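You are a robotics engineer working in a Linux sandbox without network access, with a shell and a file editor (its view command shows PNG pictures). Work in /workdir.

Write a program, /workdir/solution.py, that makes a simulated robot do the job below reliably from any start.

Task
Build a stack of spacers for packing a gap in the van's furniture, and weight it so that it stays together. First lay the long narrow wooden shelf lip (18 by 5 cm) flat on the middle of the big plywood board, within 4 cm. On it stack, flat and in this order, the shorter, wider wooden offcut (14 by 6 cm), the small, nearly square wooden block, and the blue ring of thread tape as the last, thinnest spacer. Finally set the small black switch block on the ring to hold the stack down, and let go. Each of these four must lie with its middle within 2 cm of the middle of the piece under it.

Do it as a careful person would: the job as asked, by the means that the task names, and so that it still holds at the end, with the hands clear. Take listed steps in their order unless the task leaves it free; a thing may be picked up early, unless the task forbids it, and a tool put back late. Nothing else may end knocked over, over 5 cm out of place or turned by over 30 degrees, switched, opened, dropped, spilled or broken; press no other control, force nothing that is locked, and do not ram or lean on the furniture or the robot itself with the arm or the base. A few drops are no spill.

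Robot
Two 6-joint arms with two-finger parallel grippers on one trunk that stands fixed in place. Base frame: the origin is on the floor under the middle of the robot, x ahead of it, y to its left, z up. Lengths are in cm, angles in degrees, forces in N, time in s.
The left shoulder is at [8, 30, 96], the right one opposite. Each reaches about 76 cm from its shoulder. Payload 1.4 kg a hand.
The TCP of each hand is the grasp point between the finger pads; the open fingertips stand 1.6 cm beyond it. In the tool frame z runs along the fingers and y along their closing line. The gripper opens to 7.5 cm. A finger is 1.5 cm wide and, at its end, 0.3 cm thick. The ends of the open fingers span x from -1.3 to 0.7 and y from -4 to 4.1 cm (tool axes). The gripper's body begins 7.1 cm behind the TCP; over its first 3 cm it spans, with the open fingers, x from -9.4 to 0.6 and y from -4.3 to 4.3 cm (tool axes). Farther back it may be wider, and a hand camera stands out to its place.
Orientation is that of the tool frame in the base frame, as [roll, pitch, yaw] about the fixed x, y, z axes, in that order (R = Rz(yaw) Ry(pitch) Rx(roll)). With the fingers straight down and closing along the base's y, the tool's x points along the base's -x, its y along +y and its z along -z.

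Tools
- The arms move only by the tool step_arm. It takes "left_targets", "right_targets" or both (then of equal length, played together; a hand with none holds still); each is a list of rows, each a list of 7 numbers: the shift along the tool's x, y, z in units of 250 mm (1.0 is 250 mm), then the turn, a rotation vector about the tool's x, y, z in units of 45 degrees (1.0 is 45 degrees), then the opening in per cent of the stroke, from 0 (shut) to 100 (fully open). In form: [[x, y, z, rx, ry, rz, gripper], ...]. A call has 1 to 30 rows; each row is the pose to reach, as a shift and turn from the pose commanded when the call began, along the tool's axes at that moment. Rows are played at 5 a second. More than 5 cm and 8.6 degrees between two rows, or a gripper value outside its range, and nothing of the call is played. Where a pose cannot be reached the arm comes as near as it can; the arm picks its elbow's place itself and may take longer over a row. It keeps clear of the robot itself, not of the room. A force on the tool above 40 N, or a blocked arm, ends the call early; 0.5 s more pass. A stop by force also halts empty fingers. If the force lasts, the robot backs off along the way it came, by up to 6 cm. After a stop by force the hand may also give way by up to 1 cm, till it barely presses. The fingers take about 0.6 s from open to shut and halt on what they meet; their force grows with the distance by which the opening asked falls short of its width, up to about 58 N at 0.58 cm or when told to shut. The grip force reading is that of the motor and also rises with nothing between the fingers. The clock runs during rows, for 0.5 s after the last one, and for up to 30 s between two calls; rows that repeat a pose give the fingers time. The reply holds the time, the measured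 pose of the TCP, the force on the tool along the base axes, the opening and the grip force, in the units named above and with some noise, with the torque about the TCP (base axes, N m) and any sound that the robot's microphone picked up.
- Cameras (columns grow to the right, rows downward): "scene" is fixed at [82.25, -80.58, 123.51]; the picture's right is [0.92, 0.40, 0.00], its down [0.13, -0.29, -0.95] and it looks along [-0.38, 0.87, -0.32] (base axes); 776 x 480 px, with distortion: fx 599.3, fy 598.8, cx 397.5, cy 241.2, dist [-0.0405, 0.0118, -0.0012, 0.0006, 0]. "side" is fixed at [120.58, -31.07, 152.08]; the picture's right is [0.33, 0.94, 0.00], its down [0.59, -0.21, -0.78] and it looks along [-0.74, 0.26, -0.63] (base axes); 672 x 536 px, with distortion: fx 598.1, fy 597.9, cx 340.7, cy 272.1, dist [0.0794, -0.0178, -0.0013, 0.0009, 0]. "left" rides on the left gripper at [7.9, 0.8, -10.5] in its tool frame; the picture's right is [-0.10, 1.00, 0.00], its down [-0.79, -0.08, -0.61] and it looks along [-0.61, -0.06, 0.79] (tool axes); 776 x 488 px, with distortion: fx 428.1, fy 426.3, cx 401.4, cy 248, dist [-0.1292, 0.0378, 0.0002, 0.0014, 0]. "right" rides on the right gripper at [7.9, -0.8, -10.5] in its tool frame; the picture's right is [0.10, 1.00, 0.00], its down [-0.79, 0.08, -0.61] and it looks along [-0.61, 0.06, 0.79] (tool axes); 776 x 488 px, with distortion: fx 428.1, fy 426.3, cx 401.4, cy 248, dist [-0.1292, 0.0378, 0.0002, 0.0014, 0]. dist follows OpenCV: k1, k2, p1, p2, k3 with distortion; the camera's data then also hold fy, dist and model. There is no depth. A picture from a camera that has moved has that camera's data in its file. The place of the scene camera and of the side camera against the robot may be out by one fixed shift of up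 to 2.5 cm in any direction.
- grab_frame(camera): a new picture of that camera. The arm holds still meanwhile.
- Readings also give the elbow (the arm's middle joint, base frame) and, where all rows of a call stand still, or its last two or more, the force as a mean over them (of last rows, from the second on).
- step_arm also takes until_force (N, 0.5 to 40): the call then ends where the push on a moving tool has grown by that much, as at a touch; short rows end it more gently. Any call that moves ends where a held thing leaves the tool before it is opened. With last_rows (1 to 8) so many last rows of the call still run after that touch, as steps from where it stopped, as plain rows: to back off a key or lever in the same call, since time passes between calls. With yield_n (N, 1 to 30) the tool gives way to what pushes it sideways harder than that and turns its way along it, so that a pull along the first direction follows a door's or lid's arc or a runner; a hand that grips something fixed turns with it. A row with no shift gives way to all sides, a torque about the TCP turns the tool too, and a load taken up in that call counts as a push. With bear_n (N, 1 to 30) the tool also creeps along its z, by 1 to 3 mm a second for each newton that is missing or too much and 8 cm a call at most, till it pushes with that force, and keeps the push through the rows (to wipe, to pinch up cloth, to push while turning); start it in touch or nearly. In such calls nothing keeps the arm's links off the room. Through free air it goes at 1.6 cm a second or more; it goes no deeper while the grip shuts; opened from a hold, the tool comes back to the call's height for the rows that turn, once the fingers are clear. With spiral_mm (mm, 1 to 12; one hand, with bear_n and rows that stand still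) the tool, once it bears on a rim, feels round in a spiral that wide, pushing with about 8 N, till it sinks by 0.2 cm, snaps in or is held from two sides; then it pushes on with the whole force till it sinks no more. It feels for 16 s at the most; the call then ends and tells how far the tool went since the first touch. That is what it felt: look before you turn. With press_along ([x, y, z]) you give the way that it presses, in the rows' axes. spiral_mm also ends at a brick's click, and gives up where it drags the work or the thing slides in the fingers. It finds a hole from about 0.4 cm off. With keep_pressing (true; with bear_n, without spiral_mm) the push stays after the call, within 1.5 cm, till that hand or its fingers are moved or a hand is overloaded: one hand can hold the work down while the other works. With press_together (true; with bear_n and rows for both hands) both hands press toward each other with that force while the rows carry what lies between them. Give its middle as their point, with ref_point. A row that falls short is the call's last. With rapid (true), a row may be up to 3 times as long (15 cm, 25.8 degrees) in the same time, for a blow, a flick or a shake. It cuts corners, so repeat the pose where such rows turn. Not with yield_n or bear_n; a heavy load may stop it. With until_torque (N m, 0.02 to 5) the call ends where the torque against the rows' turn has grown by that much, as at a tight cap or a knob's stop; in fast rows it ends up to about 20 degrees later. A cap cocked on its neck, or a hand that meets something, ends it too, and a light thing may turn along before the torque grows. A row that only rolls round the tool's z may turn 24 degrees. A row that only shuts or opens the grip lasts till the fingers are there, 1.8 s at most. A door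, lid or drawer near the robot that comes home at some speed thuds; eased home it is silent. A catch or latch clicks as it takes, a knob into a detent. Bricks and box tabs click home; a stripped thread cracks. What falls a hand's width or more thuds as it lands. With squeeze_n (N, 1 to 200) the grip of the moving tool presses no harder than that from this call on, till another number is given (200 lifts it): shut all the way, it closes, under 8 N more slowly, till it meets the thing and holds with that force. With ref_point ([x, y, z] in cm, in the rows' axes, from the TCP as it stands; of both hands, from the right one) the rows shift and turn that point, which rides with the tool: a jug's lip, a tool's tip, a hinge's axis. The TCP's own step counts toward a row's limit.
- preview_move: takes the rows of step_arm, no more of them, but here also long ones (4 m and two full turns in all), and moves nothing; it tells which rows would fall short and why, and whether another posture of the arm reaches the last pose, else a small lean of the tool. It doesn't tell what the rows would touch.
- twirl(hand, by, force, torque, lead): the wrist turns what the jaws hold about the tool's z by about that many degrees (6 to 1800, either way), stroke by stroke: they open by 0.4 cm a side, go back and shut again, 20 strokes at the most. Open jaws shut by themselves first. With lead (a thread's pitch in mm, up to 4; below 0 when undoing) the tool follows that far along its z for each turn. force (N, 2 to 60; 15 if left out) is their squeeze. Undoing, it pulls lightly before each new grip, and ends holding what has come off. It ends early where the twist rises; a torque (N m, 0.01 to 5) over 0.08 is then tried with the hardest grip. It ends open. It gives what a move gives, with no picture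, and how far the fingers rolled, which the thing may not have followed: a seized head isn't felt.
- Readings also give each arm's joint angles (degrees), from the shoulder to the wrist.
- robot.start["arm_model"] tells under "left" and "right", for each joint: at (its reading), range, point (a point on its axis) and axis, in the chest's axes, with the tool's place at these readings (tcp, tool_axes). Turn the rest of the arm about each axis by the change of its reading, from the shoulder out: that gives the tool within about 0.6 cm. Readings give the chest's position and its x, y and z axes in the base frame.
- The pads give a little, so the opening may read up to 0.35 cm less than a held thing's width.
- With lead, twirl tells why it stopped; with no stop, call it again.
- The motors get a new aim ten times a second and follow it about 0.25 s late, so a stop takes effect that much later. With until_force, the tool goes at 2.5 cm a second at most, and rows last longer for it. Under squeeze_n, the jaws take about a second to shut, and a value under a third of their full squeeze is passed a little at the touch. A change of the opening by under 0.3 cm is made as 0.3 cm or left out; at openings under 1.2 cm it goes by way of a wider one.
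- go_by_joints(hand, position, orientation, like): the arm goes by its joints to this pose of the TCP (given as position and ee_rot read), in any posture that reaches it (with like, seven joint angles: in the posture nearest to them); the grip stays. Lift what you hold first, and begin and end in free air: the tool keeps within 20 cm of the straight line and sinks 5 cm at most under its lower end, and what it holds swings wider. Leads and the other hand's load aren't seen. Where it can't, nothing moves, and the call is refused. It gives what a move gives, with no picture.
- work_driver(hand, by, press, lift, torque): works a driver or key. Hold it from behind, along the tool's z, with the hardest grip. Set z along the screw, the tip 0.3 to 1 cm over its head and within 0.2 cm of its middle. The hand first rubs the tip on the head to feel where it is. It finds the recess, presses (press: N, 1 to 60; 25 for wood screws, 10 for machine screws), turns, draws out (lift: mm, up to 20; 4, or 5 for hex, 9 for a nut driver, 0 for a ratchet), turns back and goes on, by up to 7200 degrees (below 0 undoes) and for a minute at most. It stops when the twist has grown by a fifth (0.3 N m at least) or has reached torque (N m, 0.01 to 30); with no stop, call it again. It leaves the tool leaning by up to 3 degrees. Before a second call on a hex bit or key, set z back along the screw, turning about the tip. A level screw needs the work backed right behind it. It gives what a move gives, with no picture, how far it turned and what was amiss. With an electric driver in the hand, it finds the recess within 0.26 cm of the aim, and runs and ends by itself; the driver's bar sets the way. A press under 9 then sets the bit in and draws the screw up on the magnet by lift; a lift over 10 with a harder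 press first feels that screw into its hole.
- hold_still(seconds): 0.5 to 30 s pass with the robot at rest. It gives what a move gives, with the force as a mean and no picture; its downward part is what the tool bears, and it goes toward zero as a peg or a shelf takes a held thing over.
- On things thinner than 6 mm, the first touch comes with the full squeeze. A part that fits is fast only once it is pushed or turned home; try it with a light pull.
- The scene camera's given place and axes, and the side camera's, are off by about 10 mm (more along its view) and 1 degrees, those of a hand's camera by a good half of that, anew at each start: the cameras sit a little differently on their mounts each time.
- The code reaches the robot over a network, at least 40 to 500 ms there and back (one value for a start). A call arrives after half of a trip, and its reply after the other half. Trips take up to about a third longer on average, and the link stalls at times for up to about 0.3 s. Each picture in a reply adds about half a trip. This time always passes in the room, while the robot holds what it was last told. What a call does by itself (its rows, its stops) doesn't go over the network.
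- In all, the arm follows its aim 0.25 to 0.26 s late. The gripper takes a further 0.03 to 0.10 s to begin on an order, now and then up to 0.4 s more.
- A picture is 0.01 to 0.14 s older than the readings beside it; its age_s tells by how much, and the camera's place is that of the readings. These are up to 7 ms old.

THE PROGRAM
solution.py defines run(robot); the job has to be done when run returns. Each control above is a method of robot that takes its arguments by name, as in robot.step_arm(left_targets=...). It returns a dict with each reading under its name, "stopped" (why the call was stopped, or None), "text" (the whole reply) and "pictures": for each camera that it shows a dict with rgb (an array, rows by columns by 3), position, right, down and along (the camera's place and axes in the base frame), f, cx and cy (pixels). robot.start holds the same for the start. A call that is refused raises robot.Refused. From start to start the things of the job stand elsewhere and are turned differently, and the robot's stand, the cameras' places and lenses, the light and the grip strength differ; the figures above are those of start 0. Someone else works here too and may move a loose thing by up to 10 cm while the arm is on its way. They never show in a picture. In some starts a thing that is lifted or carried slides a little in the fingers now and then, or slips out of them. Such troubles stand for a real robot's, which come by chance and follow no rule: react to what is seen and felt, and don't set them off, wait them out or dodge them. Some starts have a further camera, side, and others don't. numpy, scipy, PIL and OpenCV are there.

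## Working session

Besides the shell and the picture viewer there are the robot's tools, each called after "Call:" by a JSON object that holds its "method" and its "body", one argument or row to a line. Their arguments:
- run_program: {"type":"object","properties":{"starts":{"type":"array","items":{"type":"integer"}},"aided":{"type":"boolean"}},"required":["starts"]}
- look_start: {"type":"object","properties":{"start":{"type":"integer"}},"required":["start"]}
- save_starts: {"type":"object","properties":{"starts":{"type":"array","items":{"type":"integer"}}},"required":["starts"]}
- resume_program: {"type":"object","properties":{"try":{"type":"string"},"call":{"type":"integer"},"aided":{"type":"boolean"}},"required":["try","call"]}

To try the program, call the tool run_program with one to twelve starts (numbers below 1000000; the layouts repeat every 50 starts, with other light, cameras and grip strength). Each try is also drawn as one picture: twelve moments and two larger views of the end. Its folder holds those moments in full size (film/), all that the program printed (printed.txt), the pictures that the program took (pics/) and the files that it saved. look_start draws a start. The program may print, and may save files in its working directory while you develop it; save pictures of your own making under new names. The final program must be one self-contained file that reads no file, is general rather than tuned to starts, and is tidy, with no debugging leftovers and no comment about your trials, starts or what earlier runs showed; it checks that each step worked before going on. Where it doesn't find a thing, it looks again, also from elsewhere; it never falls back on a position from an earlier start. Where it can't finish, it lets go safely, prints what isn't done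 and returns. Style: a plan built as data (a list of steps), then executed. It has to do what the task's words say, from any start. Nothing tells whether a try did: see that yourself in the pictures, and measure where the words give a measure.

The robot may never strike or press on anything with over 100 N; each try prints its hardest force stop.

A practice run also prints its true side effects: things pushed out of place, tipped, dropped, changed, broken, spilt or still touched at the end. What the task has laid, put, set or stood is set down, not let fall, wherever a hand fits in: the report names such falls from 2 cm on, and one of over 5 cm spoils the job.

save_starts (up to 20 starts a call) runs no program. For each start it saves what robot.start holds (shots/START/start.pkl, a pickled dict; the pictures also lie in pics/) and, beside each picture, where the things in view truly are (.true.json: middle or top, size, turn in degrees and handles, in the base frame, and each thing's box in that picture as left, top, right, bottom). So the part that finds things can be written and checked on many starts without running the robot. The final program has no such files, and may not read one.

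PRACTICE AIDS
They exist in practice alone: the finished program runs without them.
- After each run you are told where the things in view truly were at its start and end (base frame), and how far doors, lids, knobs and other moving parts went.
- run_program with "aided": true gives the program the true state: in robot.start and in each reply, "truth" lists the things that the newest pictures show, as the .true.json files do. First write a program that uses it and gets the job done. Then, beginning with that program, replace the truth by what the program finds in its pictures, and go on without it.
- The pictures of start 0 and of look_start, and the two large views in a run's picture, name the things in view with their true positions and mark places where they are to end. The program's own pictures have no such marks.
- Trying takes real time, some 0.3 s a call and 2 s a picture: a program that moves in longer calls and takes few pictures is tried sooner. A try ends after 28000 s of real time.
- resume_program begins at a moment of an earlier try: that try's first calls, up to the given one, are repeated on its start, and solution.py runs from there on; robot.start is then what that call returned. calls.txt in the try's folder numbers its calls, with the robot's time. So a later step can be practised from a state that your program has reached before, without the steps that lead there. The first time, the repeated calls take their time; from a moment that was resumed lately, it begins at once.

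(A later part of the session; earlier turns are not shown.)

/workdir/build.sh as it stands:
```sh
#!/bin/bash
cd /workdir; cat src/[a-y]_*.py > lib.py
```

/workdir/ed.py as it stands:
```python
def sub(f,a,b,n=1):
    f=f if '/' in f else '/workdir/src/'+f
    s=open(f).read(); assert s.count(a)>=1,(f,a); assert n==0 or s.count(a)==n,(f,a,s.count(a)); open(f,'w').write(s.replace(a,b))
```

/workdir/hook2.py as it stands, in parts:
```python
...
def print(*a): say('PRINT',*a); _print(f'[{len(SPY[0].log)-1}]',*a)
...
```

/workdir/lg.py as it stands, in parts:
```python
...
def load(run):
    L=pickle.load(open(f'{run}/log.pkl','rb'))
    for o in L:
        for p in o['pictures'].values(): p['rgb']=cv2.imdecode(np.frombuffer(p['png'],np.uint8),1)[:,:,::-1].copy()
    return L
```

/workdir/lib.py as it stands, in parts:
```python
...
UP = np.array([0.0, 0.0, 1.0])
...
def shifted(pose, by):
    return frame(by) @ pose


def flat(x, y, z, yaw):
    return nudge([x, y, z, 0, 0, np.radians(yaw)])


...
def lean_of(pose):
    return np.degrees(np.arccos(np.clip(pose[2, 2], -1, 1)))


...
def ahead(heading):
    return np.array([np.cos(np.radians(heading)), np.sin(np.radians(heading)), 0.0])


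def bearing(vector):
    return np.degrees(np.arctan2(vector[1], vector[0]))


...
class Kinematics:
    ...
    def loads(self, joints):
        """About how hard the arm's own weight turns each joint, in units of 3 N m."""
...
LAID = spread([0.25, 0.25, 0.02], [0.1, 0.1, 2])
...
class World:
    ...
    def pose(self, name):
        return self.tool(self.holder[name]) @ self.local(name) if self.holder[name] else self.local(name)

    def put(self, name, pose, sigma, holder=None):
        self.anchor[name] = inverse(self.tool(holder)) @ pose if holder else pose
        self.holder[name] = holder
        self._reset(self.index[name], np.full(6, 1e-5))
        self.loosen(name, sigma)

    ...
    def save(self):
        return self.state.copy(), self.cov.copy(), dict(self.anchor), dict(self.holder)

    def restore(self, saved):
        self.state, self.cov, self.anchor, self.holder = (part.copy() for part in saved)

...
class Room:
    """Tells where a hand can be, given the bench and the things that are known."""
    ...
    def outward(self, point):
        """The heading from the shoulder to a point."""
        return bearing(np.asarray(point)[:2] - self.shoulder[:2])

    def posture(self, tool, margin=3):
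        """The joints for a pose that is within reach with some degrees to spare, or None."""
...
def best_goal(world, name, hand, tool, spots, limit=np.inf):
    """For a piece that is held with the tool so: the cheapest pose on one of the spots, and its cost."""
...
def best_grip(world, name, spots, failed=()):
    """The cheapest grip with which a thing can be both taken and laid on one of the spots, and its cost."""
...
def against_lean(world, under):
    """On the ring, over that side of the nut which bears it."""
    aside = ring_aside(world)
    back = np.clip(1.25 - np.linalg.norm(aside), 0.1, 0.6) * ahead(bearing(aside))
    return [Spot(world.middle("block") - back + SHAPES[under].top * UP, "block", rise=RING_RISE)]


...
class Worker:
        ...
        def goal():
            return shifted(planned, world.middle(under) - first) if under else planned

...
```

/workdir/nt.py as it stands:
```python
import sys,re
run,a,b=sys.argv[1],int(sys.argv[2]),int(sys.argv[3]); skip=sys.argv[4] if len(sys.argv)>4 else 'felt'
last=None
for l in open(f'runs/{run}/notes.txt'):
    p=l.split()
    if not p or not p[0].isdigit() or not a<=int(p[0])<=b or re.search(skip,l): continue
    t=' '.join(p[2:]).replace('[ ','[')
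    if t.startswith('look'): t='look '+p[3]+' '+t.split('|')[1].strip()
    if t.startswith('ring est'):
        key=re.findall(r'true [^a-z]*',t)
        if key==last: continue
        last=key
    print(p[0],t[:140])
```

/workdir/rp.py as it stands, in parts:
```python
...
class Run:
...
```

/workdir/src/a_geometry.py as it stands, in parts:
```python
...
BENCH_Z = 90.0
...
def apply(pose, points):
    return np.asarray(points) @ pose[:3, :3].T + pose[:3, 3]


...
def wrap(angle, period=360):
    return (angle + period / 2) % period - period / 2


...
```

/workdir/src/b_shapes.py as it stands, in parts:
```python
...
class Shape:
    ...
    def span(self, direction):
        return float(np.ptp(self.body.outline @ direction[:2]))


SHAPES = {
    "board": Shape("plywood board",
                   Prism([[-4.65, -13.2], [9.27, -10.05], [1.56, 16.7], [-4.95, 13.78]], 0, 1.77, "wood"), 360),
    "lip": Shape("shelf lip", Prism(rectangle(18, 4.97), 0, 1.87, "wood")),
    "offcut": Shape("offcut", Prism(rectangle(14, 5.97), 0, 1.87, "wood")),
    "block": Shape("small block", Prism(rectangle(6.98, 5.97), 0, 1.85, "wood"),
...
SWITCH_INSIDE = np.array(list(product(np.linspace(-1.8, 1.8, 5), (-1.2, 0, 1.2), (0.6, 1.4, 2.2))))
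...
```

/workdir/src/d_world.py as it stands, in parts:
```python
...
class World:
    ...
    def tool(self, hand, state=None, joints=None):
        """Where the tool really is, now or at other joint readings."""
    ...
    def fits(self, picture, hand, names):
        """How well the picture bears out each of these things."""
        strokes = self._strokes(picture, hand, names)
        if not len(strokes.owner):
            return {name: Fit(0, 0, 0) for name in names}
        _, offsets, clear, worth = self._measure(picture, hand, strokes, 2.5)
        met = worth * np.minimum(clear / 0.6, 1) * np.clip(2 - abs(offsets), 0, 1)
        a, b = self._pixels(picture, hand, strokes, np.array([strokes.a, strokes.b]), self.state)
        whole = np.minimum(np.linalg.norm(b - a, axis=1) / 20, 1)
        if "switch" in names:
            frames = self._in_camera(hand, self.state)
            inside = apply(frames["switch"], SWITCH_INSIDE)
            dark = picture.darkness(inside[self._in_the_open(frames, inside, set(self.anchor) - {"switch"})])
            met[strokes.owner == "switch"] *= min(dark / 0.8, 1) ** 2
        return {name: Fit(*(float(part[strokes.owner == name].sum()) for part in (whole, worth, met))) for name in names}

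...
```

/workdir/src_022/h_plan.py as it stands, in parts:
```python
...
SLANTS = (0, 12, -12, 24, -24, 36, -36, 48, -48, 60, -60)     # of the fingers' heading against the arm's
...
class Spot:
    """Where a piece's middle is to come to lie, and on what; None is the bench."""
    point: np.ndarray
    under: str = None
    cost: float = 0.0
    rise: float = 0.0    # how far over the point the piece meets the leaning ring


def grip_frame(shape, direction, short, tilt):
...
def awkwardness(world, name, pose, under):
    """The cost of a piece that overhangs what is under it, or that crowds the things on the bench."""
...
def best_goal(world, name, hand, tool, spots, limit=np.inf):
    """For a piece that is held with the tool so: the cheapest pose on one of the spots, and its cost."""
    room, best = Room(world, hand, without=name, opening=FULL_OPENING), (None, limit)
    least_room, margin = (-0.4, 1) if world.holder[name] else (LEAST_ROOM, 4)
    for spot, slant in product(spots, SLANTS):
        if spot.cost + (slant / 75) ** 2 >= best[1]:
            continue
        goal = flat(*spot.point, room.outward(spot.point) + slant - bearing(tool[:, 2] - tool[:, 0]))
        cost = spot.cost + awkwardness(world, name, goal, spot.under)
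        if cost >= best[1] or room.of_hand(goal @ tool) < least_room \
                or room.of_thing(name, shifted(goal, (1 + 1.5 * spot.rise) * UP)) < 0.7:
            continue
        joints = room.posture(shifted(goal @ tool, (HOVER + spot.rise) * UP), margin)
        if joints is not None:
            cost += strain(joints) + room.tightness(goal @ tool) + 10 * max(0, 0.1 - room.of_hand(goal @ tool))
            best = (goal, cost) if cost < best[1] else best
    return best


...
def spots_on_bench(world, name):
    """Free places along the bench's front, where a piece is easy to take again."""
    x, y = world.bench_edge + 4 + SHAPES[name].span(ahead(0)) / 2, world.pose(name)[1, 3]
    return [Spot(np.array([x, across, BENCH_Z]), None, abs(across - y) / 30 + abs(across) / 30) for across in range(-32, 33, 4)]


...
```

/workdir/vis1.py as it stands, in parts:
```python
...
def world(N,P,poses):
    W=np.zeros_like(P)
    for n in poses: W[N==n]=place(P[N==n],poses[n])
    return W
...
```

```bash
cd /workdir && python3 nt.py 023_start26 0 520 'felt|look|lineup|seen|ring est|gripped' | cut -c1-150; tail -7 runs/023_start26/notes.txt; python3 nt.py 023_start26 205 224 | cut -c1-150
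```

```text
20 PRINT Trouble: the shelf lip has been moved
39 GRIP lip left at [63.94 31.29 90. ] yaw 135 hd -45 tilt 43 short 7.1 edge 45.9
59 PRINT Trouble: the plywood board is no longer where it was
79 RELEASE lip left
83 GRIP lip left at [59.03 24.09 90. ] yaw 161 hd -19 tilt 52 short 7.4 edge 46.1
113 RELEASE lip left
117 GRIP offcut right at [60.85 -25.34 90. ] yaw -0 hd -0 tilt 46 short 4.0 edge 46.1
156 RELEASE offcut right
160 GRIP block right at [52.95 -6.92 89.99] yaw 90 hd 90 tilt 49 short 2.6 edge 46.1
188 RELEASE block right
192 GRIP ring right at [53. 5.05 89.99] yaw -0 hd 37 tilt 58 short 0.8 edge 46.1
213 RELEASE ring right
217 GRIP switch left at [53.07 17.04 90. ] yaw 89 hd -1 tilt 43 short 0.4 edge 46.1
244 RELEASE switch left
248 GRIP switch left at [52.7 11.91 90. ] yaw 69 hd -21 tilt 34 short 0.2 edge 46.1
273 RELEASE switch left
277 GRIP switch right at [52.72 7.98 90. ] yaw 64 hd 64 tilt 43 short 0.4 edge 46.1
283 PRINT Trouble: the switch block is no longer where it was
289 GRIP switch left at [52.72 7.98 90. ] yaw 64 hd -26 tilt 52 short 0.7 edge 45.9
312 RELEASE switch left
316 GRIP switch left at [52.52 8.09 90. ] yaw 64 hd -26 tilt 43 short 0.4 edge 45.9
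342 RELEASE switch left
346 GRIP switch right at [52.61 8.03 90. ] yaw 65 hd 65 tilt 43 short 0.4 edge 45.9
354 PRINT Trouble: the switch block is no longer where it was
361 GRIP switch left at [52.62 8.03 90. ] yaw 65 hd -25 tilt 34 short 0.2 edge 45.9
387 RELEASE switch left
391 GRIP switch right at [52.77 4.07 90. ] yaw 61 hd 61 tilt 34 short 0.2 edge 45.9
397 PRINT Trouble: the switch block is no longer where it was
403 GRIP switch left at [52.77 4.07 90. ] yaw 61 hd -29 tilt 52 short 0.7 edge 45.9
425 RELEASE switch left
429 GRIP switch right at [52.49 4.21 90. ] yaw 61 hd 61 tilt 34 short 0.2 edge 45.9
435 PRINT Trouble: the switch block is no longer where it was
437 PRINT Not done: the tape ring on the small block
437 PRINT Not done: the switch block on the tape ring
437 END offcut [65.73 -4.39 93.68] lean 0.0
437 END block [65.55 -4.18 95.59] lean 0.0
437 END ring [65.63 -3.48 98.33] lean 17.8
437 END switch [52.49 4.21 90. ] lean 0.0
437 END lip [66.19 -4.38 91.78] lean 0.1
437 END board [67.58 -4.52 89.97] lean 0.0
437 755s PRINT Not done: the switch block on the tape ring
437 755s END offcut [65.73 -4.39 93.68] lean 0.0
437 755s END block [65.55 -4.18 95.59] lean 0.0
437 755s END ring [65.63 -3.48 98.33] lean 17.8
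437 755s END switch [52.49  4.21 90.  ] lean 0.0
437 755s END lip [66.19 -4.38 91.78] lean 0.1
437 755s END board [67.58 -4.52 89.97] lean 0.0
205 look r rin=10/14 S19/22
209 look r rin=14/14 blo=46/49
209 seen ring [-0.15 0.04 1.53] lean 0.2 true [65.6 -3.4] 100.0 tilt 0
211 look r rin=14/14 blo=45/48 N45/48
211 seen ring [-0.02 0.09 0.67] lean 0.1 true [65.7 -3.3] 99.1 tilt 0
213 look r rin=14/14 blo=41/44
213 seen ring [-0.02 0.02 0.07] lean 0.2 true [65.7 -3.4] 98.5 tilt 0
213 RELEASE ring right
217 look r rin=19/20 blo=31/35 N30/35
217 ring est [0.02 0.89] 17 true [0.1 0.9] 18
217 GRIP switch left at [53.07 17.04 90. ] yaw 89 hd -1 tilt 43 short 0.4 edge 46.1
222 look l swi=19/19
222 lineup 7.5 [-0.04 -0.04 0.09] 0.4
```

```bash
cd /workdir && cat mv.py; OMP_NUM_THREADS=1 python3 mv.py 0.62 None 023_start26:283,354,397,435
```

```text
import cv2,numpy as np,sys
ims=[]
sc=float(sys.argv[1]); crop=eval(sys.argv[2])
for a in sys.argv[3:]:
    r,cs=a.split(':')
    for c in cs.split(','):
        im=cv2.imread(f'runs/{r}/looks/{int(c):03d}.jpg')
        if crop: im=im[crop[1]:crop[3],crop[0]:crop[2]].copy(); cv2.putText(im,c,(3,14),0,.5,(0,255,255),1)
        ims.append(cv2.resize(im,None,fx=sc,fy=sc,interpolation=cv2.INTER_CUBIC))
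n=2 if ims[0].shape[1]>450 else 3
while len(ims)%n: ims.append(np.zeros_like(ims[0]))
cv2.imwrite('v/a.png',np.vstack([np.hstack(ims[i:i+n]) for i in range(0,len(ims),n)]))
```

View /workdir/v/a.png

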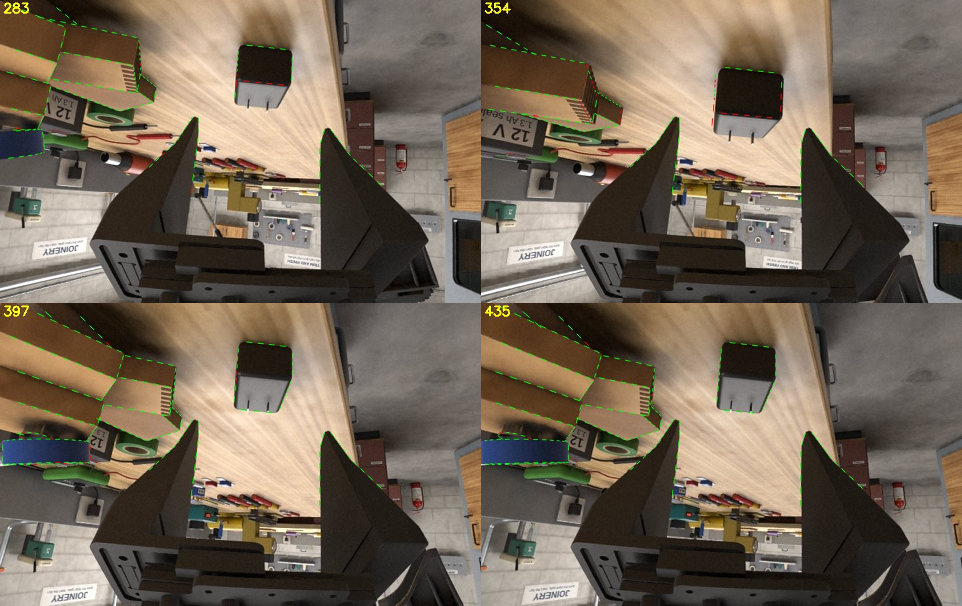

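```bash
cd /workdir && cat src/b_shapes.py src/c_picture.py
```

```text
# ---------------------------------------------------------------- shapes

def rectangle(length, width):
    return np.array([[1, 1], [-1, 1], [-1, -1], [1, -1]]) * [length / 2, width / 2]


def circle(diameter, corners):
    angles = np.arange(corners) * 2 * np.pi / corners
    return np.c_[np.cos(angles), np.sin(angles)] * diameter / 2 * (1 + np.pi ** 2 / (3 * corners ** 2))


def centroid(outline):
    moments = cv2.moments(outline.astype(np.float32))
    return np.array([moments["m10"], moments["m01"]]) / moments["m00"]


def dotted(line, step):
    """Points along a line of corners, no more than step apart."""
    line = np.array(line, float)
    return np.vstack([np.linspace(a, b, int(np.linalg.norm(b - a) / step) + 1, endpoint=False)
                      for a, b in zip(line, line[1:])] + [line[-1]])


# Which way the log colour changes from outside an edge to inside it.
TONES = {"wood": (1, -1.55, 0.55), "blue": (-1, 0, 1), "black": (-1, -1, -1), "steel": (-1, 0, 1),
         "glossy": (-1, -1, -1), "lit": (1, 1, 1), "shaded": (0, -1, -1), "any": (0, 0, 0)}


class Prism:
    """An upright prism over a convex outline, in its thing's own axes."""

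    def __init__(self, outline, low, high, tone):
        self.outline, self.low, self.high, self.tone = np.array(outline, float), low, high, tone
        along = np.roll(self.outline, -1, axis=0) - self.outline
        outward = np.c_[along[:, 1], -along[:, 0], np.zeros(len(along))]
        outward /= np.linalg.norm(outward, axis=1)[:, None]
        self.normals = np.vstack([outward, UP, -UP])
        self.offsets = np.r_[(outward[:, :2] * self.outline).sum(axis=1), high, -low]

    def corners(self):
        return np.array([[x, y, z] for z in (self.low, self.high) for x, y in self.outline])

    def distance(self, points):
        """Roughly how far the points lie outside; below zero inside."""
        beyond = points @ self.normals.T - self.offsets
        side, level = beyond[..., :-2].max(axis=-1), beyond[..., -2:].max(axis=-1)
        return np.hypot(np.maximum(side, 0), np.maximum(level, 0)) + np.minimum(np.maximum(side, level), 0)

    def hides(self, points, eye, rim):
        room = self.offsets + rim - points @ self.normals.T
        rate = (eye - points) @ self.normals.T
        share = room / np.where(abs(rate) < 1e-9, 1e-9, rate)
        return np.where(rate < 0, share, 0).max(axis=1).clip(0) < np.where(rate >= 0, share, 1).min(axis=1)

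    def edges(self, eye):
        """The edges in sight, each as its two ends, a way into its face, and its tone."""
        facing = self.normals @ eye > self.offsets
        sides, top, bottom = facing[:-2], facing[-2], facing[-1]
        wall = "shaded" if self.tone == "wood" else self.tone
        crease = {"wood": "lit", "blue": "any"}.get(self.tone)
        found = []
        for i, a in enumerate(self.outline):
            b = self.outline[(i + 1) % len(sides)]
            for z, cap, down, tone in ((self.high, top, -UP, self.tone), (self.low, bottom, UP, wall)):
                if cap and sides[i]:
                    found.append((np.r_[a, z], np.r_[b, z], -self.normals[i], crease))
                elif cap:
                    found.append((np.r_[a, z], np.r_[b, z], -self.normals[i], tone))
                elif sides[i]:
                    found.append((np.r_[a, z], np.r_[b, z], down, wall))
            if sides[i] != sides[i - 1]:
                inward = (b if sides[i] else self.outline[i - 1]) - a
                found.append((np.r_[a, self.low], np.r_[a, self.high], np.r_[inward, 0], wall))
        return [edge for edge in found if edge[3]]


class RoundedBox(Prism):
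    """A dark, glossy box with rounded edges."""

    def __init__(self, length, width, height, radius, tone):
        super().__init__(rectangle(length, width), 0, height, tone)
        self.radius = radius
        self.core = Prism(rectangle(length - 2 * radius, width - 2 * radius), radius, height - radius, tone)

    def hides(self, points, eye, rim):
        return self.core.hides(points, eye, rim + 0.6 * self.radius)

    def edges(self, eye):
        # Seen at a low angle the top shines, so that the dark part ends within its near rim.
        elevation = bearing([np.linalg.norm(eye[:2]), eye[2] - self.high])
        found, shines = [], elevation < 22
        for a, b, _, tone in self.core.edges(eye):
            out = np.cross(b - a, eye - a)
            out *= np.sign(out @ (a - self.high / 2 * UP)) * self.radius / np.linalg.norm(out)
            if not (shines and a[2] == self.core.high):
                found.append((a + out, b + out, -out, tone))
        if shines:
            rim = self.core.corners()[4:]
            for a, b, normal in zip(rim, np.roll(rim, -1, axis=0), self.normals):
                if normal @ eye > 0.6 * np.linalg.norm(eye):
                    out = self.radius * ahead(elevation + 58)[:2] @ [normal, UP]
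                    found.append((a + out, b + out, -UP, "glossy"))
        return found


@dataclass
class Shape:
    title: str
    body: Prism
    period: float = 180          # the turn after which it looks the same; 0 if round
    fittings: tuple = ()
    pins: float = 0              # how far thin parts stand out of its top
    squeeze: float = 58

    @property
    def parts(self):
        return [self.body, *self.fittings]

    @property
    def top(self):
        return max(part.high for part in self.parts)

    @property
    def bulk(self):
        return Prism(self.body.outline, 0, self.top + self.pins, self.body.tone)

    @property
    def rim(self):
        """Points round its underside."""
        return dotted([[x, y, 0] for x, y in [*self.body.outline, self.body.outline[0]]], 1.0)

    def span(self, direction):
        return float(np.ptp(self.body.outline @ direction[:2]))


SHAPES = {
    "board": Shape("plywood board",
                   Prism([[-4.65, -13.2], [9.27, -10.05], [1.56, 16.7], [-4.95, 13.78]], 0, 1.77, "wood"), 360),
    "lip": Shape("shelf lip", Prism(rectangle(18, 4.97), 0, 1.87, "wood")),
    "offcut": Shape("offcut", Prism(rectangle(14, 5.97), 0, 1.87, "wood")),
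    "block": Shape("small block", Prism(rectangle(6.98, 5.97), 0, 1.85, "wood"),
                   fittings=(Prism(circle(2.36, 16), 2.73, 2.84, "steel"),)),
    "ring": Shape("tape ring", Prism(circle(5.39, 32), 0, 1.49, "blue"), 0, squeeze=15),
    "switch": Shape("switch block", RoundedBox(5.48, 3.98, 2.97, 0.35, "black"), pins=1.1, squeeze=25),
}

SWITCH_INSIDE = np.array(list(product(np.linspace(-1.8, 1.8, 5), (-1.2, 0, 1.2), (0.6, 1.4, 2.2))))

# One open finger in the tool's axes, y counted from its pad: the two outlines that the
# hand's camera sees, and the rest of its bulk.
FINGER_BACK = np.array([[0.57, 0, 1.39], [-0.68, 0, 1.3], [-2.93, 0, -1.71]])
FINGER_FRONT = np.array([[0.53, 0.32, 1.39], [0.97, 0.51, -1.85], [1.28, 1.13, -4.21]])
FINGER_ROOT = np.array([[0.6, 2.5, -5.2], [0.6, 2.5, -7.0], [0.6, 0, -7.0], [-7.0, 0, -6.8]])
FINGER_BULK = np.vstack([dotted(line, 0.6) for line in (
    [[0.5, 0, 1.6], [0.97, 0, -1.85], [1.28, 0, -4.2], [0.6, 0, -7]],
    [[0.5, 0.32, 1.6], *FINGER_FRONT[1:], *FINGER_ROOT[:2]],
    [[-0.7, 0, 1.5], FINGER_BACK[2], FINGER_ROOT[3]],
    [[-0.7, 0.32, 1.5], [-2.9, 0.6, -1.7], [-5, 2.5, -7]])])
# Balls round the gripper's body, its camera and the wrist: x, y, z and radius.
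HAND_BULK = np.array([[x, y, -8.5, 2.0] for x in (-7.9, -5.5, -3, -0.8) for y in (-4.5, -1.5, 1.5, 4.5)]
                     + [[8.57, 0.8, -11.37, 2.45], [5.5, 0.4, -11.5, 2.3], [0, 0, -12.5, 3.8],
                        [0, 0, -16.6, 4.8], [0, 0, -22, 4.8]])
FULL_OPENING = 7.5


def finger_points(points, opening, side):
    return (points + [0, opening / 2, 0]) * [1, side, 1]


# ---------------------------------------------------------------- pictures

GAMMA = 2.2


class Picture:
    """One picture of a hand's camera, with the means to find edges in it."""
    DIRECTIONS = 8

    def __init__(self, shot):
        self.rgb = np.asarray(shot["rgb"])[..., :3].astype(np.float32)
        self.size = np.array(self.rgb.shape[1::-1])
        self.focal = np.array([shot["f"], shot.get("fy", shot["f"])])
        self.middle = np.array([shot["cx"], shot["cy"]])
        self.lens = np.array(shot.get("dist", [0] * 5), float)[:4]
        self.given = frame(shot["position"], np.column_stack([shot["right"], shot["down"], shot["along"]]))
        self.soft = cv2.GaussianBlur(self.rgb ** GAMMA, (0, 0), 0.7) ** (1 / GAMMA)
        self.log = np.log(cv2.GaussianBlur(self.rgb, (0, 0), 1.0) + 12)
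        warmth = self.log[..., 0] - self.log[..., 2]
        wooden = (warmth > 0.2) & (self.log[..., 1] > np.percentile(self.log[..., 1], 45))
        wooden |= wooden.mean() < 0.02
        self.bench_colour = np.median(self.log[wooden], axis=0)
        self.dark = self.log.sum(axis=2) < np.percentile(self.log.sum(axis=2), 75) - 0.6
        self.hidden = np.zeros(self.rgb.shape[:2], np.uint8)
        slopes = [cv2.Sobel(self.log, -1, dx, 1 - dx) / 8 for dx in (1, 0)]
        self.whiten = self._whitening(slopes, wooden)
        self.maps = self._edge_maps([cv2.transform(slope, self.whiten) for slope in slopes])

    @staticmethod
    def _whitening(slopes, wooden):
        """The colour scaling under which grain and the bench's stripes have unit size."""
        samples = np.vstack([cv2.blur(slope, (3, 3))[wooden][::5] for slope in slopes]).astype(float)
        kept = samples[np.linalg.norm(samples, axis=1) <= np.percentile(np.linalg.norm(samples, axis=1), 90)]
        for _ in range(3):
            values, vectors = np.linalg.eigh(kept.T @ kept / len(kept) + 1e-7 * np.eye(3))
            whiten = (vectors / np.sqrt(values)).T
            kept = samples[np.linalg.norm(samples @ whiten.T, axis=1) < 4]
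        return whiten.astype(np.float32)

    def _edge_maps(self, slopes):
        """At half size, per blur and direction: how much more edge there is than round about."""
        strengths = []
        for angle in np.arange(self.DIRECTIONS) * np.pi / self.DIRECTIONS:
            stroke = np.zeros((11, 11), np.float32)
            for step in np.linspace(-5, 5, 41):
                stroke[round(5 + step * np.cos(angle)), round(5 - step * np.sin(angle))] += 1 / 41
            across = cv2.filter2D(cv2.addWeighted(slopes[0], np.cos(angle), slopes[1], np.sin(angle), 0), -1, stroke)
            strengths.append(np.sqrt(cv2.transform(across * across, np.ones((1, 3), np.float32))))
        maps = []
        for i, strength in enumerate(strengths):
            clear = np.maximum(strength - strengths[i - self.DIRECTIONS // 2], 0) ** 2
            edge = cv2.resize(clear / (clear + 12), None, fx=0.5, fy=0.5, interpolation=cv2.INTER_AREA)
            levels = [cv2.GaussianBlur(cv2.dilate(edge, np.ones((grow, grow))), (0, 0), blur)
                      for grow, blur in ((3, 2.2), (1, 1.3), (1, 0.5))]
            maps.append([level - 0.7 * cv2.blur(level, (21, 21)) for level in levels])
        return np.array(maps).swapaxes(0, 1)

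    def project(self, points):
        """Pixels of points that are given in the camera's axes."""
        depth = np.maximum(points[..., 2], 0.5)
        x, y = points[..., 0] / depth, points[..., 1] / depth
        k1, k2, p1, p2 = self.lens
        square = np.minimum(x * x + y * y, 2.5)
        scale = 1 + k1 * square + k2 * square * square
        bent = [x * scale + 2 * p1 * x * y + p2 * (square + 2 * x * x),
                y * scale + p1 * (square + 2 * y * y) + 2 * p2 * x * y]
        return np.stack(bent, axis=-1) * self.focal + self.middle

    def hide_fingers(self, mount, opening, rim):
        to_camera = inverse(mount)
        self.hidden[:] = 0
        for side in (1, -1):
            outline = np.vstack([FINGER_BACK[::-1], FINGER_FRONT, FINGER_ROOT[:2]])
            outline = np.vstack([finger_points(outline, opening, side), finger_points(FINGER_ROOT[3:], opening, side)])
            pixels = self.project(apply(to_camera, outline))
            pixels = np.insert(pixels, -1, pixels[-2:] + [0, 300], axis=0)
            cv2.fillPoly(self.hidden, [np.rint(pixels).astype(np.int32)], 1)
        rail = self.project(apply(to_camera, [[0.6, y, -6.2] for y in np.linspace(-1, 1, 5) * (opening / 2 + 2.5)]))
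        cv2.fillPoly(self.hidden, [np.rint(np.vstack([rail, rail[[-1, 0]] + [0, 300]])).astype(np.int32)], 1)
        self.hidden = cv2.dilate(self.hidden, cv2.getStructuringElement(cv2.MORPH_ELLIPSE, (2 * rim + 1,) * 2))

    def hide(self, points):
        """Leaves out what lies round these points, which are given in the camera's axes."""
        if points[:, 2].min() > 2:
            hull = cv2.convexHull(np.rint(self.project(points)).astype(np.int32))
            cv2.polylines(cv2.fillConvexPoly(self.hidden, hull, 1), [hull], True, 1, 7)

    def inside(self, pixels, border=3):
        return ((pixels > border) & (pixels < self.size - 1 - border)).all(axis=-1)

    def in_sight(self, pixels):
        x, y = np.moveaxis(np.clip(np.rint(pixels), 0, self.size - 1).astype(int), -1, 0)
        return self.inside(pixels) & (self.hidden[y, x] == 0)

    def darkness(self, points):
        """The share of these points, given in the camera's axes, that lie on something dark."""
        pixels = self.project(points)
        x, y = np.rint(pixels[self.in_sight(pixels)]).astype(int).T
        return self.dark[y, x].mean() if len(x) else 1.0

    def match(self, a, b, normals, tones, reach):
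        """For strokes from a to b: how far along its normal the nearest fitting edge lies, and how clear it is."""
        steps = np.arange(-reach - 2.5, reach + 2.6, 0.5)
        grid = (a[:, None, None] + (b - a)[:, None, None] * np.linspace(0.06, 0.94, 9)[None, None, :, None]
                + normals[:, None, None] * steps[None, :, None, None]).astype(np.float32)
        profile = cv2.remap(self.soft, grid.reshape(len(a), -1, 2), None, cv2.INTER_LINEAR,
                            borderMode=cv2.BORDER_REPLICATE).reshape(*grid.shape[:3], 3).mean(axis=2)
        level = cv2.blur(profile, (9, 1))[:, 1:-1] + 12
        rise, steps = profile[:, 2:] - profile[:, :-2], steps[1:-1]
        slope = (rise / level) @ self.whiten.T
        strength = np.linalg.norm(slope, axis=2)
        strength *= np.where(((rise / level) * tones[:, None]).sum(axis=2) >= 0, 1, 0.3)
        peak = (strength >= np.roll(strength, 1, axis=1)) & (strength > np.roll(strength, -1, axis=1))
        clear = peak * strength ** 2 / (strength ** 2 + 12) * (abs(steps) <= reach)
        best = (clear * strength ** 0.25 * np.exp(-(steps / reach) ** 2)).argmax(axis=1).clip(4, len(steps) - 5)
        rows, near = np.arange(len(a)), best[:, None] + np.arange(-4, 5)
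        light = (profile / 255) ** GAMMA
        even = (light[:, 2:] - light[:, :-2])[rows[:, None], near] / (level[rows, best][:, None] / 255) ** GAMMA
        bump = ((even @ self.whiten.T) * (even[:, 4:5] @ self.whiten.T)).sum(axis=2)
        bump = np.maximum(bump - 0.5 * bump.max(axis=1, keepdims=True), 0) + 1e-9
        return (bump * steps[near]).sum(axis=1) / bump.sum(axis=1), clear[rows, best]

    def from_above(self, image, camera, xs, ys, z):
        """The image as a map of the level z, and which cells of it are in sight."""
        grid = np.stack(np.meshgrid(xs, ys, [z], indexing="ij"), axis=-1)[:, :, 0]
        points = apply(inverse(camera), grid)
        pixels = self.project(points)
        seen = self.in_sight(pixels) & (points[..., 2] > 3)
        return cv2.remap(image, pixels.astype(np.float32), None, cv2.INTER_LINEAR), seen
```

```bash
cd /workdir && cat src/e_finding.py; cat rp.py rs.py
```

```text
# ---------------------------------------------------------------- finding things

CELL = 0.3
FARTHEST = 65      # from a shoulder to the near end of a thing that is worth finding
MAP_X, MAP_Y = np.arange(27, 84, CELL), np.arange(-57, 57, CELL)


class Map:
    """A picture as a map of one level, with the means to try an outline at every place."""

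    def __init__(self, picture, camera, z):
        log, self.seen = picture.from_above(picture.log, camera, MAP_X, MAP_Y, z)
        light, bluer, self.redness = ((log - picture.bench_colour) @ np.float32(TONES[tone])
                                      for tone in ("lit", "blue", "wood"))
        self.kinds = {"wood": (bluer < 0.22) & (light > -2), "blue": bluer > 0.65,
                      "black": (light < -1.3) & (bluer > 0.22) & (bluer < 0.75)}
        self.clear = cv2.erode(self.seen.astype(np.uint8), np.ones((3, 3))).astype(np.float32)
        even = cv2.transform(log, picture.whiten)
        self.slopes = [cv2.Sobel(even, -1, 1 - dx, dx) / 8 * self.clear[..., None] for dx in (1, 0)]
        self.edges = {}

    def edge(self, heading):
        """How clear an edge runs through each cell along this heading."""
        heading = 5 * round(heading / 5) % 180
        if heading not in self.edges:
            x, y = ahead(heading)[:2]
            stroke = np.zeros((11, 11), np.float32)
            for step in np.linspace(-4, 4, 33):
                stroke[round(5 + step * x), round(5 + step * y)] += 1 / 33
            across = cv2.filter2D(cv2.addWeighted(self.slopes[0], -y, self.slopes[1], x, 0), -1, stroke)
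            square = cv2.transform(across * across, np.ones((1, 3), np.float32))
            edge = cv2.GaussianBlur(cv2.dilate(square / (square + 30), np.ones((2, 2))), (0, 0), 0.8)
            self.edges[heading] = np.pad((edge - 0.7 * cv2.blur(edge, (17, 17))) * self.clear, 70)
        return self.edges[heading]

    def outline_score(self, outline):
        total, count = np.zeros(self.seen.shape, np.float32), 0
        for a, b in zip(outline, np.roll(outline, -1, axis=0)):
            pieces = max(np.linalg.norm(b - a) / 2.2, 1e-3)
            edge = self.edge(np.degrees(np.arctan2(*(b - a)[::-1])))
            for share in (np.arange(np.ceil(pieces)) + 0.5) / np.ceil(pieces):
                x, y = 70 + np.rint((a + share * (b - a)) / CELL).astype(int)
                total += edge[x:x + len(MAP_X), y:y + len(MAP_Y)] * (pieces / np.ceil(pieces))
            count += pieces
        return total / count

    def _mean(self, image, mask):
        mask = mask.astype(np.float32) / mask.sum()
        share = cv2.filter2D(self.clear, -1, mask)
        return np.where(share > 0.4, cv2.filter2D(image * self.clear, -1, mask) / (share + 1e-6), np.nan)

    def colour_score(self, outline, tone):
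        """How well the colours inside the outline and round it suit a thing of this tone; 0 if they don't."""
        size = int(np.linalg.norm(outline, axis=1).max() / CELL) + 12
        inside = np.zeros((2 * size + 1,) * 2, np.uint8)
        cv2.fillPoly(inside, [np.rint(outline[:, ::-1] / CELL + size).astype(np.int32)], 1)
        around = cv2.dilate(inside, np.ones((19, 19))) - cv2.dilate(inside, np.ones((9, 9)))
        filled = self._mean(self.kinds[tone], inside)
        if tone == "wood":
            redder = self._mean(self.redness, inside) - self._mean(self.redness, around)
            return np.where(filled > 0.65, (redder / 0.02).clip(0.01, 1), 0)
        bare = self._mean(self.kinds["wood"], around)
        return np.where((filled > 0.55) & (bare > 0.6), filled + bare - 1, 0)

    def places(self, shape, free):
        """The best places for a thing among the free cells, each as score, x, y and yaw."""
        best, yaws = np.full(self.seen.shape, -1.0), np.zeros(self.seen.shape)
        for yaw in range(0, shape.period or 1, 5):
            outline = shape.body.outline @ flat(0, 0, 0, yaw)[:2, :2].T
            if yaw % 15 == 0:
                colour = self.colour_score(outline, shape.body.tone)
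            score = np.where(free & (colour > 0), self.outline_score(outline) + 0.25 * colour, -1)
            best, yaws = np.maximum(best, score), np.where(score > best, yaw, yaws)
        peaks = np.argwhere((best > 0.35) & (best == cv2.dilate(best, np.ones((9, 9)))))
        return sorted(((best[i, j], MAP_X[i], MAP_Y[j], yaws[i, j]) for i, j in peaks), reverse=True)[:4]


def bench_edge(picture, camera):
    """The x at which the bright bench top begins, or None."""
    red, seen = picture.from_above(picture.log[..., 0].copy(), camera, MAP_X, MAP_Y, BENCH_Z)
    rise, seen = red[2:] - red[:-2], seen[2:] & seen[:-2]
    steps = [np.median(row[kept]) if kept.sum() > 80 else 0 for row, kept in zip(rise, seen)]
    return MAP_X[1 + np.argmax(steps)] if max(steps) > 0.15 else None


def find(world, hand, picture, name, under=None, doubted=()):
    """Looks for a thing that lies on the bench, or on another thing. Gives whether it is there."""
    shape, z = SHAPES[name], world.pose(under)[2, 3] + SHAPES[under].body.high if under else BENCH_Z
    cells = np.stack(np.meshgrid(MAP_X, MAP_Y, [z + 0.9], indexing="ij"), axis=-1)[:, :, 0]
    reach = np.min([np.linalg.norm((cells - arm.points[0])[..., :2], axis=-1) for arm in world.kinematics.values()], axis=0)
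    free = (cells[..., 0] > world.bench_edge) & (reach < FARTHEST + np.linalg.norm(shape.body.outline, axis=1).max())
    for other in set(world.anchor) - set(doubted):
        points = apply(inverse(world.pose(other)), cells - 1.5 * UP * (other == under))
        distance = SHAPES[other].body.distance(points)
        free &= distance < 1 if other == under else distance > 0.5
    saved, best = world.save(), (0, world.save())
    for score, x, y, yaw in Map(picture, world.camera(hand), z + shape.body.high).places(shape, free):
        world.put(name, flat(x, y, z, yaw), ANYWHERE)
        fit = world.observe(picture, hand, [name], within=3.5)[name]
        if DEBUG: print("   ", name, round(score, 2), round(x, 1), round(y, 1), yaw, fit)
        if fit.convinces(name) and fit.met > best[0]:
            best = fit.met, world.save()
        world.restore(saved)
    world.restore(best[1])
    return name in world.anchor
"""replay logged looks with the present lib; usage rp.py OUT PREFIX... ; env ONLY=seek|near"""
import sys,os,glob,pickle,re,time
import numpy as np,cv2
import lib
from lib import *
np.set_printoptions(precision=2,suppress=True,linewidth=200)
NAMES={'plywood offcut':'board','shelf lip':'lip','bamboo offcut':'offcut','mounting block':'block','thread tape':'ring','switch block':'switch'}
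UNDER={'lip':['board'],'offcut':['lip'],'block':['offcut'],'ring':['block'],'switch':['block','ring']}
def dec(p): return dict(p,rgb=cv2.imdecode(np.frombuffer(p['png'],np.uint8),1)[:,:,::-1].copy())
class Fake:
    def __init__(s,r): s.r=r
    def grab_frame(s,camera): return {'pictures':{camera:dec(s.r['pictures'][camera])}}
class Run:
    def __init__(s,d):
        s.d=d=d if '/' in d else 'runs/'+d; s.L=L=pickle.load(open(d+'/log.pkl','rb'))
        st=dict(L[0]); st['pictures']={c:dec(p) for c,p in L[0]['pictures'].items()}; s.w=World(st)
        s.watch={}; cur=[]
        for l in open(d+'/notes.txt'):
            p=l.split()
            if len(p)<3 or not p[0].isdigit(): continue
            if p[2]=='GRIP': cur=[p[3]]
            elif p[2]=='gripped': cur=('first',p[3])
            elif p[2]=='RELEASE': cur=('last',p[3])
            elif p[2]=='look':
                if type(cur) is tuple:
                    s.watch[int(p[0])]=[] if cur[0]=='first' else UNDER[cur[1]]+[cur[1]]; cur=UNDER[cur[1]] if cur[0]=='first' else []
                else: s.watch[int(p[0])]=cur
    def setup(s,i):
        w=s.w; b=pickle.loads(s.L[i]['before']); w.restore(b['saved']); w.joints,w.loads,w.opening,w.bench_edge,w.given_seat=b['joints'],b['loads'],b['opening'],b['edge'],b['given_seat']
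        e=Eyes(Fake(s.L[i]),w); e.seated,e.doubted=b['seated'],b['doubted']; h=s.L[i]['args']['camera']; w.random=np.random.default_rng(i)
        seek=min(abs(w.joints[h]-np.array(j)).max() for j in LOOKOUTS)<4
        return e,w,h,([] if seek else s.watch.get(i,[])),seek
    def truth(s,i): return {NAMES[t['name']]:t for t in s.L[i].get('truth',[]) if t['name'] in NAMES}
def err(w,n,T):
    if n not in w.anchor or n not in T: return None
    m=apply(w.pose(n),SHAPES[n].body.high/2*UP)
    return float(np.linalg.norm((m-T[n]['centre'])[:2]))
def one(d):
    R=Run(d); out=[]
    for i,r in enumerate(R.L):
        if r['call']!='grab_frame': continue
        e,w,h,watch,seek=R.setup(i); T=R.truth(i)
        if os.environ.get('ONLY','seek' if seek else 'near')!=('seek' if seek else 'near'): continue
        pre={n:err(w,n,T) for n in SHAPES}; pd=set(e.doubted); last={}
        lib.note=lambda kind,k,*a:last.update(pic=a[1]) if kind=='look' else None
        t=time.time(); e.look(h,watch=watch,seek=seek); f=w.fits(last['pic'],h,list(w.anchor))
        out.append(dict(run=d[5:],i=i,seek=seek,watch=watch,load=w.held_by(h),pre=pre,post={n:err(w,n,T) for n in SHAPES},known=set(w.anchor),pd=pd,d=set(e.doubted),fits={n:(x.whole,x.due,x.met) for n,x in f.items()},
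           lean={n:(lean_of(w.pose(n)),T[n]['tilt']) for n in w.anchor if n in T},seated=h in e.seated,t=time.time()-t))
    return out
if __name__=='__main__':
    from multiprocessing import Pool
    cv2.setNumThreads(1)
    ds=sorted(sum((glob.glob(f'runs/{a}*') for a in sys.argv[2:]),[]))
    pickle.dump(sum(Pool(2).map(one,ds,1),[]),open(sys.argv[1],'wb'))
import sys,pickle,numpy as np
O=pickle.load(open(sys.argv[1],'rb')); print(len(O),'looks',f"{sum(o['t'] for o in O):.0f}s",'unseated',sum(not o['seated'] for o in O))
S=lambda o,n:'%.0f/%.0f'%o['fits'][n][:0:-1] if n in o['fits'] else '-'
G={k:[] for k in ('false doubt','missed move','wrong','lean')}
for o in O:
    tag=o['run'][1:].replace('_start','.')+':'+str(o['i'])
    for n,e in o['post'].items():
        p=o['pre'][n]
        if n in o['d'] and n not in o['pd'] and p is not None and p<1.2: G['false doubt'].append(f'{tag} {n[:3]} {S(o,n)}')
        if e is not None and e>1.5 and n not in o['d']:
            if p is not None and p>1.5:
                if n in o['watch']: G['missed move'].append(f'{tag} {n[:3]} {e:.1f} {S(o,n)}')
            else: G['wrong'].append(f'{tag} {n[:3]} {e:.1f} {S(o,n)}')
        if n in o['lean'] and (n in o['watch'] or n==o['load']) and abs(np.subtract(*o['lean'][n]))>4 and n not in o['d']: G['lean'].append(f"{tag} {n[:3]} {o['lean'][n][0]:.0f}v{o['lean'][n][1]}")
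for k,v in G.items(): print(k,len(v),'|',', '.join(v[:40]))
for n in ('board','lip','offcut','block','ring','switch'):
    sh=[o['fits'][n][2]/o['fits'][n][1] for o in O if n in o['watch'] and n in o['fits'] and o['fits'][n][1]>6 and (o['post'][n] or 0)<1.2]
    hs=[o['fits'][n][2]/o['fits'][n][1] for o in O if n==o['load'] and o['fits'][n][1]>6]
    fd=sum(o['seek'] and n in o['known'] and o['pre'][n] is None and o['post'][n] is not None and o['post'][n]<1.5 for o in O)
    print(n,'watched',np.percentile(sh,[1,5,25,50]).round(2) if sh else '','held',np.percentile(hs,[1,5,25,50]).round(2) if hs else '','found',fd)
```

```bash
cd /workdir && ./build.sh && cat > d1.py <<'E'
import rp,sys,time
from lib import *
R=rp.Run('023_start26')
for i in (217,248,277,289,316,346,361,391,403,429):
    b=pickle=None
    import pickle
    w=R.w; b=pickle.loads(R.L[i+1]['before']); w.restore(b['saved']); w.joints,w.loads,w.opening,w.bench_edge,w.given_seat=b['joints'],b['loads'],b['opening'],b['edge'],b['given_seat']
    t=time.time(); sp=against_lean(w,'ring'); g,c=best_grip(w,'switch',sp)
    s=''
    if g:
        tl=w.pose('switch')@g.tool; goal,cc=best_goal(w,'switch',g.hand,g.tool,sp); room=Room(w,g.hand)
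        s=f"{g.hand} tilt {180-lean_of(tl):.0f} hd {bearing(tl[:,2]):.0f} cost {c:.1f} lay {cc:.1f} take j {room.posture(tl)[1:5]} lay j {room.posture(shifted(goal@g.tool,2.9*UP))[1:5]}"
    print(i,sp[0].point,s,f'{time.time()-t:.1f}s')
E
OMP_NUM_THREADS=1 python3 d1.py; python3 nt.py 023_start26 300 316 | cut -c1-120
```

```text
217 [65.57 -4.76 99.92]  0.3s
248 [65.5  -4.73 99.92]  0.4s
277 [65.5  -4.73 99.92]  0.4s
289 [65.5  -4.73 99.92]  0.4s
316 [65.5  -4.73 99.92]  0.4s
346 [65.49 -4.72 99.92]  0.4s
361 [65.49 -4.72 99.92]  0.4s
391 [65.49 -4.72 99.92]  0.5s
403 [65.49 -4.72 99.92]  0.5s
429 [65.5  -4.72 99.92]  0.5s
300 gripped switch 5.44 of 5.48
303 look l swi=18/18
303 ring est [0.09 0.93] 18 true [0.1 0.9] 18
307 look l swi=18/18
307 seen switch [0.02 -0.04 2.14] lean 0.1 true [52.7 8. ] 92.2 tilt 0
310 look l swi=18/18
310 seen switch [-0.06 0.01 0.56] lean 0.5 true [52.6 8. ] 90.6 tilt 0
312 look l swi=17/17
312 seen switch [-0.12 -0. 0.11] lean 1.5 true [52.6 8. ] 90.1 tilt 1
312 RELEASE switch left
316 look l swi=19/19
316 GRIP switch left at [52.52 8.09 90. ] yaw 64 hd -26 tilt 43 short 0.4 edge 45.9
```

```bash
cd /workdir && cat > d2.py <<'E'
import rp,sys,time,pickle,glob,json
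from lib import *
out=[]
for d in sorted(glob.glob('shots/*'),key=lambda s:int(s.split('/')[1])):
    for f in glob.glob(d+'/pics/*scene*.true.json')+glob.glob(d+'/*scene*.true.json'):
        T=json.load(open(f)); T=T if isinstance(T,list) else T['things']
        for t in T:
            if t['name']=='plywood offcut':
                c=t['centre']; out.append((round(min(np.hypot(c[0]-8,c[1]-s) for s in (30,-30)),1),int(d.split('/')[1])))
        break
print(sorted(out)[::-1])
R=rp.Run('023_start26'); w=R.w; b=pickle.loads(R.L[430]['before']); w.restore(b['saved']); w.joints,w.loads,w.opening,w.bench_edge,w.given_seat=b['joints'],b['loads'],b['opening'],b['edge'],b['given_seat']
base=w.save()
for back in (0,0.5,1,1.5,2,3):
    w.restore(base)
    for n in ('lip','offcut','block','ring'): w.put(n,shifted(w.pose(n),-back*ahead(24)),LAID)
    s=[]
    for pose in (flat(52.5,4.2,90,61),flat(50,-4,90,20),flat(53,-12,90,90),flat(53,-12,90,20)):
        w.put('switch',pose,LAID); sp=against_lean(w,'ring'); g,c=best_grip(w,'switch',sp)
        s.append(f"{g.hand[0]} t{180-lean_of(pose@g.tool):.0f} c{c:.1f}" if g else '-')
    print(back,np.linalg.norm((sp[0].point-w.kinematics['right'].points[0])[:2]).round(1),s)
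print(w.kinematics['right'].points)
E
OMP_NUM_THREADS=1 python3 d2.py
```

```text
[(np.float64(64.2), 20), (np.float64(64.2), 7), (np.float64(63.6), 36), (np.float64(63.6), 26), (np.float64(63.6), 12), (np.float64(63.6), 10), (np.float64(63.6), 6), (np.float64(62.2), 35), (np.float64(62.2), 29), (np.float64(62.2), 8), (np.float64(62.2), 0), (np.float64(59.8), 31), (np.float64(59.8), 28), (np.float64(59.8), 25), (np.float64(59.8), 24), (np.float64(59.8), 23), (np.float64(59.8), 19), (np.float64(59.8), 18), (np.float64(59.8), 17), (np.float64(59.8), 13), (np.float64(59.8), 11), (np.float64(59.8), 9), (np.float64(59.8), 5), (np.float64(59.8), 4), (np.float64(59.8), 3), (np.float64(59.8), 1), (np.float64(59.1), 38), (np.float64(59.1), 37), (np.float64(59.1), 14), (np.float64(57.6), 33), (np.float64(57.6), 32), (np.float64(57.6), 22), (np.float64(55.4), 34), (np.float64(55.4), 27), (np.float64(55.4), 15), (np.float64(55.4), 2), (np.float64(54.7), 21), (np.float64(53.0), 39), (np.float64(53.0), 30), (np.float64(53.0), 16)]
0 64.7 ['-', 'r t58 c2.0', 'r t58 c2.2', 'r t58 c1.9']
0.5 64.2 ['-', 'r t58 c1.6', 'r t58 c1.8', 'r t58 c1.5']
1 63.7 ['-', 'r t58 c1.2', 'r t58 c1.4', 'r t58 c1.1']
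1.5 63.2 ['-', 'r t58 c1.2', 'r t58 c1.4', 'r t58 c1.1']
2 62.7 ['-', 'r t55 c1.0', 'r t55 c1.2', 'r t55 c0.9']
3 61.7 ['-', 'r t55 c0.6', 'r t55 c0.7', 'r t55 c0.5']
[[  5.99 -30.    91.92]
 [  7.99 -30.01  96.01]
 [ 19.86 -30.07 119.59]
 [ 44.08 -30.19 112.54]
 [ 48.07 -30.21 105.16]
 [ 44.14 -30.16 101.61]]
```

```bash
cd /workdir && python3 - <<'E'
from ed import sub
sub('src/h_plan.py','''    rise: float = 0.0    # how far over the point the piece meets the leaning ring
''','''    rise: float = 0.0    # how far over the point the piece meets the leaning ring
    yaw: float = None    # how the piece is to be turned, if that matters
''')
sub('src/h_plan.py','''    for spot, slant in product(spots, SLANTS):
        if spot.cost + (slant / 75) ** 2 >= best[1]:
            continue
        goal = flat(*spot.point, room.outward(spot.point) + slant - bearing(tool[:, 2] - tool[:, 0]))
''','''    for spot, slant in product(spots, SLANTS):
        yaw = room.outward(spot.point) + slant - bearing(tool[:, 2] - tool[:, 0])
        if spot.cost + (slant / 75) ** 2 >= best[1] or spot.yaw is not None and abs(wrap(yaw - spot.yaw, 180)) > 6:
            continue
        goal = flat(*spot.point, yaw)
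''')
sub('src/h_plan.py','''    """Free places along the bench's front, where a piece is easy to take again."""
    x, y = world.bench_edge + 4 + SHAPES[name].span(ahead(0)) / 2, world.pose(name)[1, 3]
    return [Spot(np.array([x, across, BENCH_Z]), None, abs(across - y) / 30 + abs(across) / 30) for across in range(-32, 33, 4)]
''','''    """Places along the bench's front, where a piece is easy to take again."""
    x, y = world.bench_edge + 3 + SHAPES[name].span(ahead(0)) / 2, world.pose(name)[1, 3]
    return [Spot(np.array([x, across, BENCH_Z]), None, abs(across - y) / 30 + abs(across) / 30) for across in range(-32, 33, 4)]


def stopovers(world, name, spots):
    """The places on the bench from which a piece can be taken anew and laid on one of the spots."""
    saved, found = world.save(), []
    for spot, yaw in product(spots_on_bench(world, name)[2:-2], range(0, SHAPES[name].period or 1, 30)):
        world.put(name, flat(*spot.point, yaw), LAID)
        if awkwardness(world, name, world.pose(name), None) < 2:
            cost = spot.cost + best_grip(world, name, spots)[1]
            found += [replace(spot, cost=cost, yaw=yaw if SHAPES[name].period else None)] * bool(cost < np.inf)
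    world.restore(saved)
    return sorted(found, key=lambda spot: spot.cost)
''')
sub('src/b_shapes.py','''SWITCH_INSIDE = np.array(list(product(np.linspace(-1.8, 1.8, 5), (-1.2, 0, 1.2), (0.6, 1.4, 2.2))))''',
'''SWITCH_INSIDE = np.array(list(product(np.linspace(-2, 2, 6), np.linspace(-1.3, 1.3, 4), (0.6, 1.1, 1.6))))''')
sub('src/d_world.py','''            inside = apply(frames["switch"], SWITCH_INSIDE)
''','''            inside = apply(frames["switch"], SWITCH_INSIDE)
            inside = inside[np.linalg.norm(inside, axis=1) < np.median(np.linalg.norm(inside, axis=1))]     # behind the near wall
''')
E
python3 nt.py 023_start21 168 245 'felt' | cut -c1-130
```

```text
171 look l 
171 ring est [0.16 0.66] 18 true [0.2 0.6] 18
176 look r 
176 GRIP switch right at [42.82 16.37 90. ] yaw 36 hd 36 tilt 52 short 0.7 edge 36.8
179 look r swi=6/13 N8/14 DOUBT ['switch']
179 PRINT Trouble: the switch block is no longer where it was
185 look l swi=2/3 DOUBT ['switch']
192 look r swi=0/2 DOUBT ['switch']
198 look l swi=4/7 N5/7 DOUBT ['switch']
203 look r swi=0/0 DOUBT ['switch']
208 look l swi=0/0 DOUBT ['switch']
213 look r swi=4/6 N3/6
213 GRIP switch left at [42.82 16.36 90. ] yaw 36 hd -54 tilt 49 short 0.6 edge 36.6
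218 look l swi=8/17 N13/17
218 lineup 7.5 [-0.27 -0.75 0.36] 2.3
220 look l swi=15/21 N16/21
220 lineup 3.2 [-0.05 -0.03 -0.02] 0.6
223 look l swi=17/24 N18/26
223 lineup 0 [0.14 -0.08 0.02] 0.3
225 gripped switch 3.93 of 5.48
226 PRINT Trouble: the fingers missed the switch block
227 PRINT Trouble: the left arm has no free way
231 look l swi=1/5
231 GRIP switch right at [43.59 16.32 90. ] yaw 122 hd 32 tilt 52 short 0.7 edge 36.6
237 look r swi=1/16 N0/18 DOUBT ['switch']
237 PRINT Trouble: the switch block is no longer where it was
243 look l swi=0/6
243 GRIP switch left at [49.03 23.69 90. ] yaw 119 hd -61 tilt 49 short 0.6 edge 36.6
```

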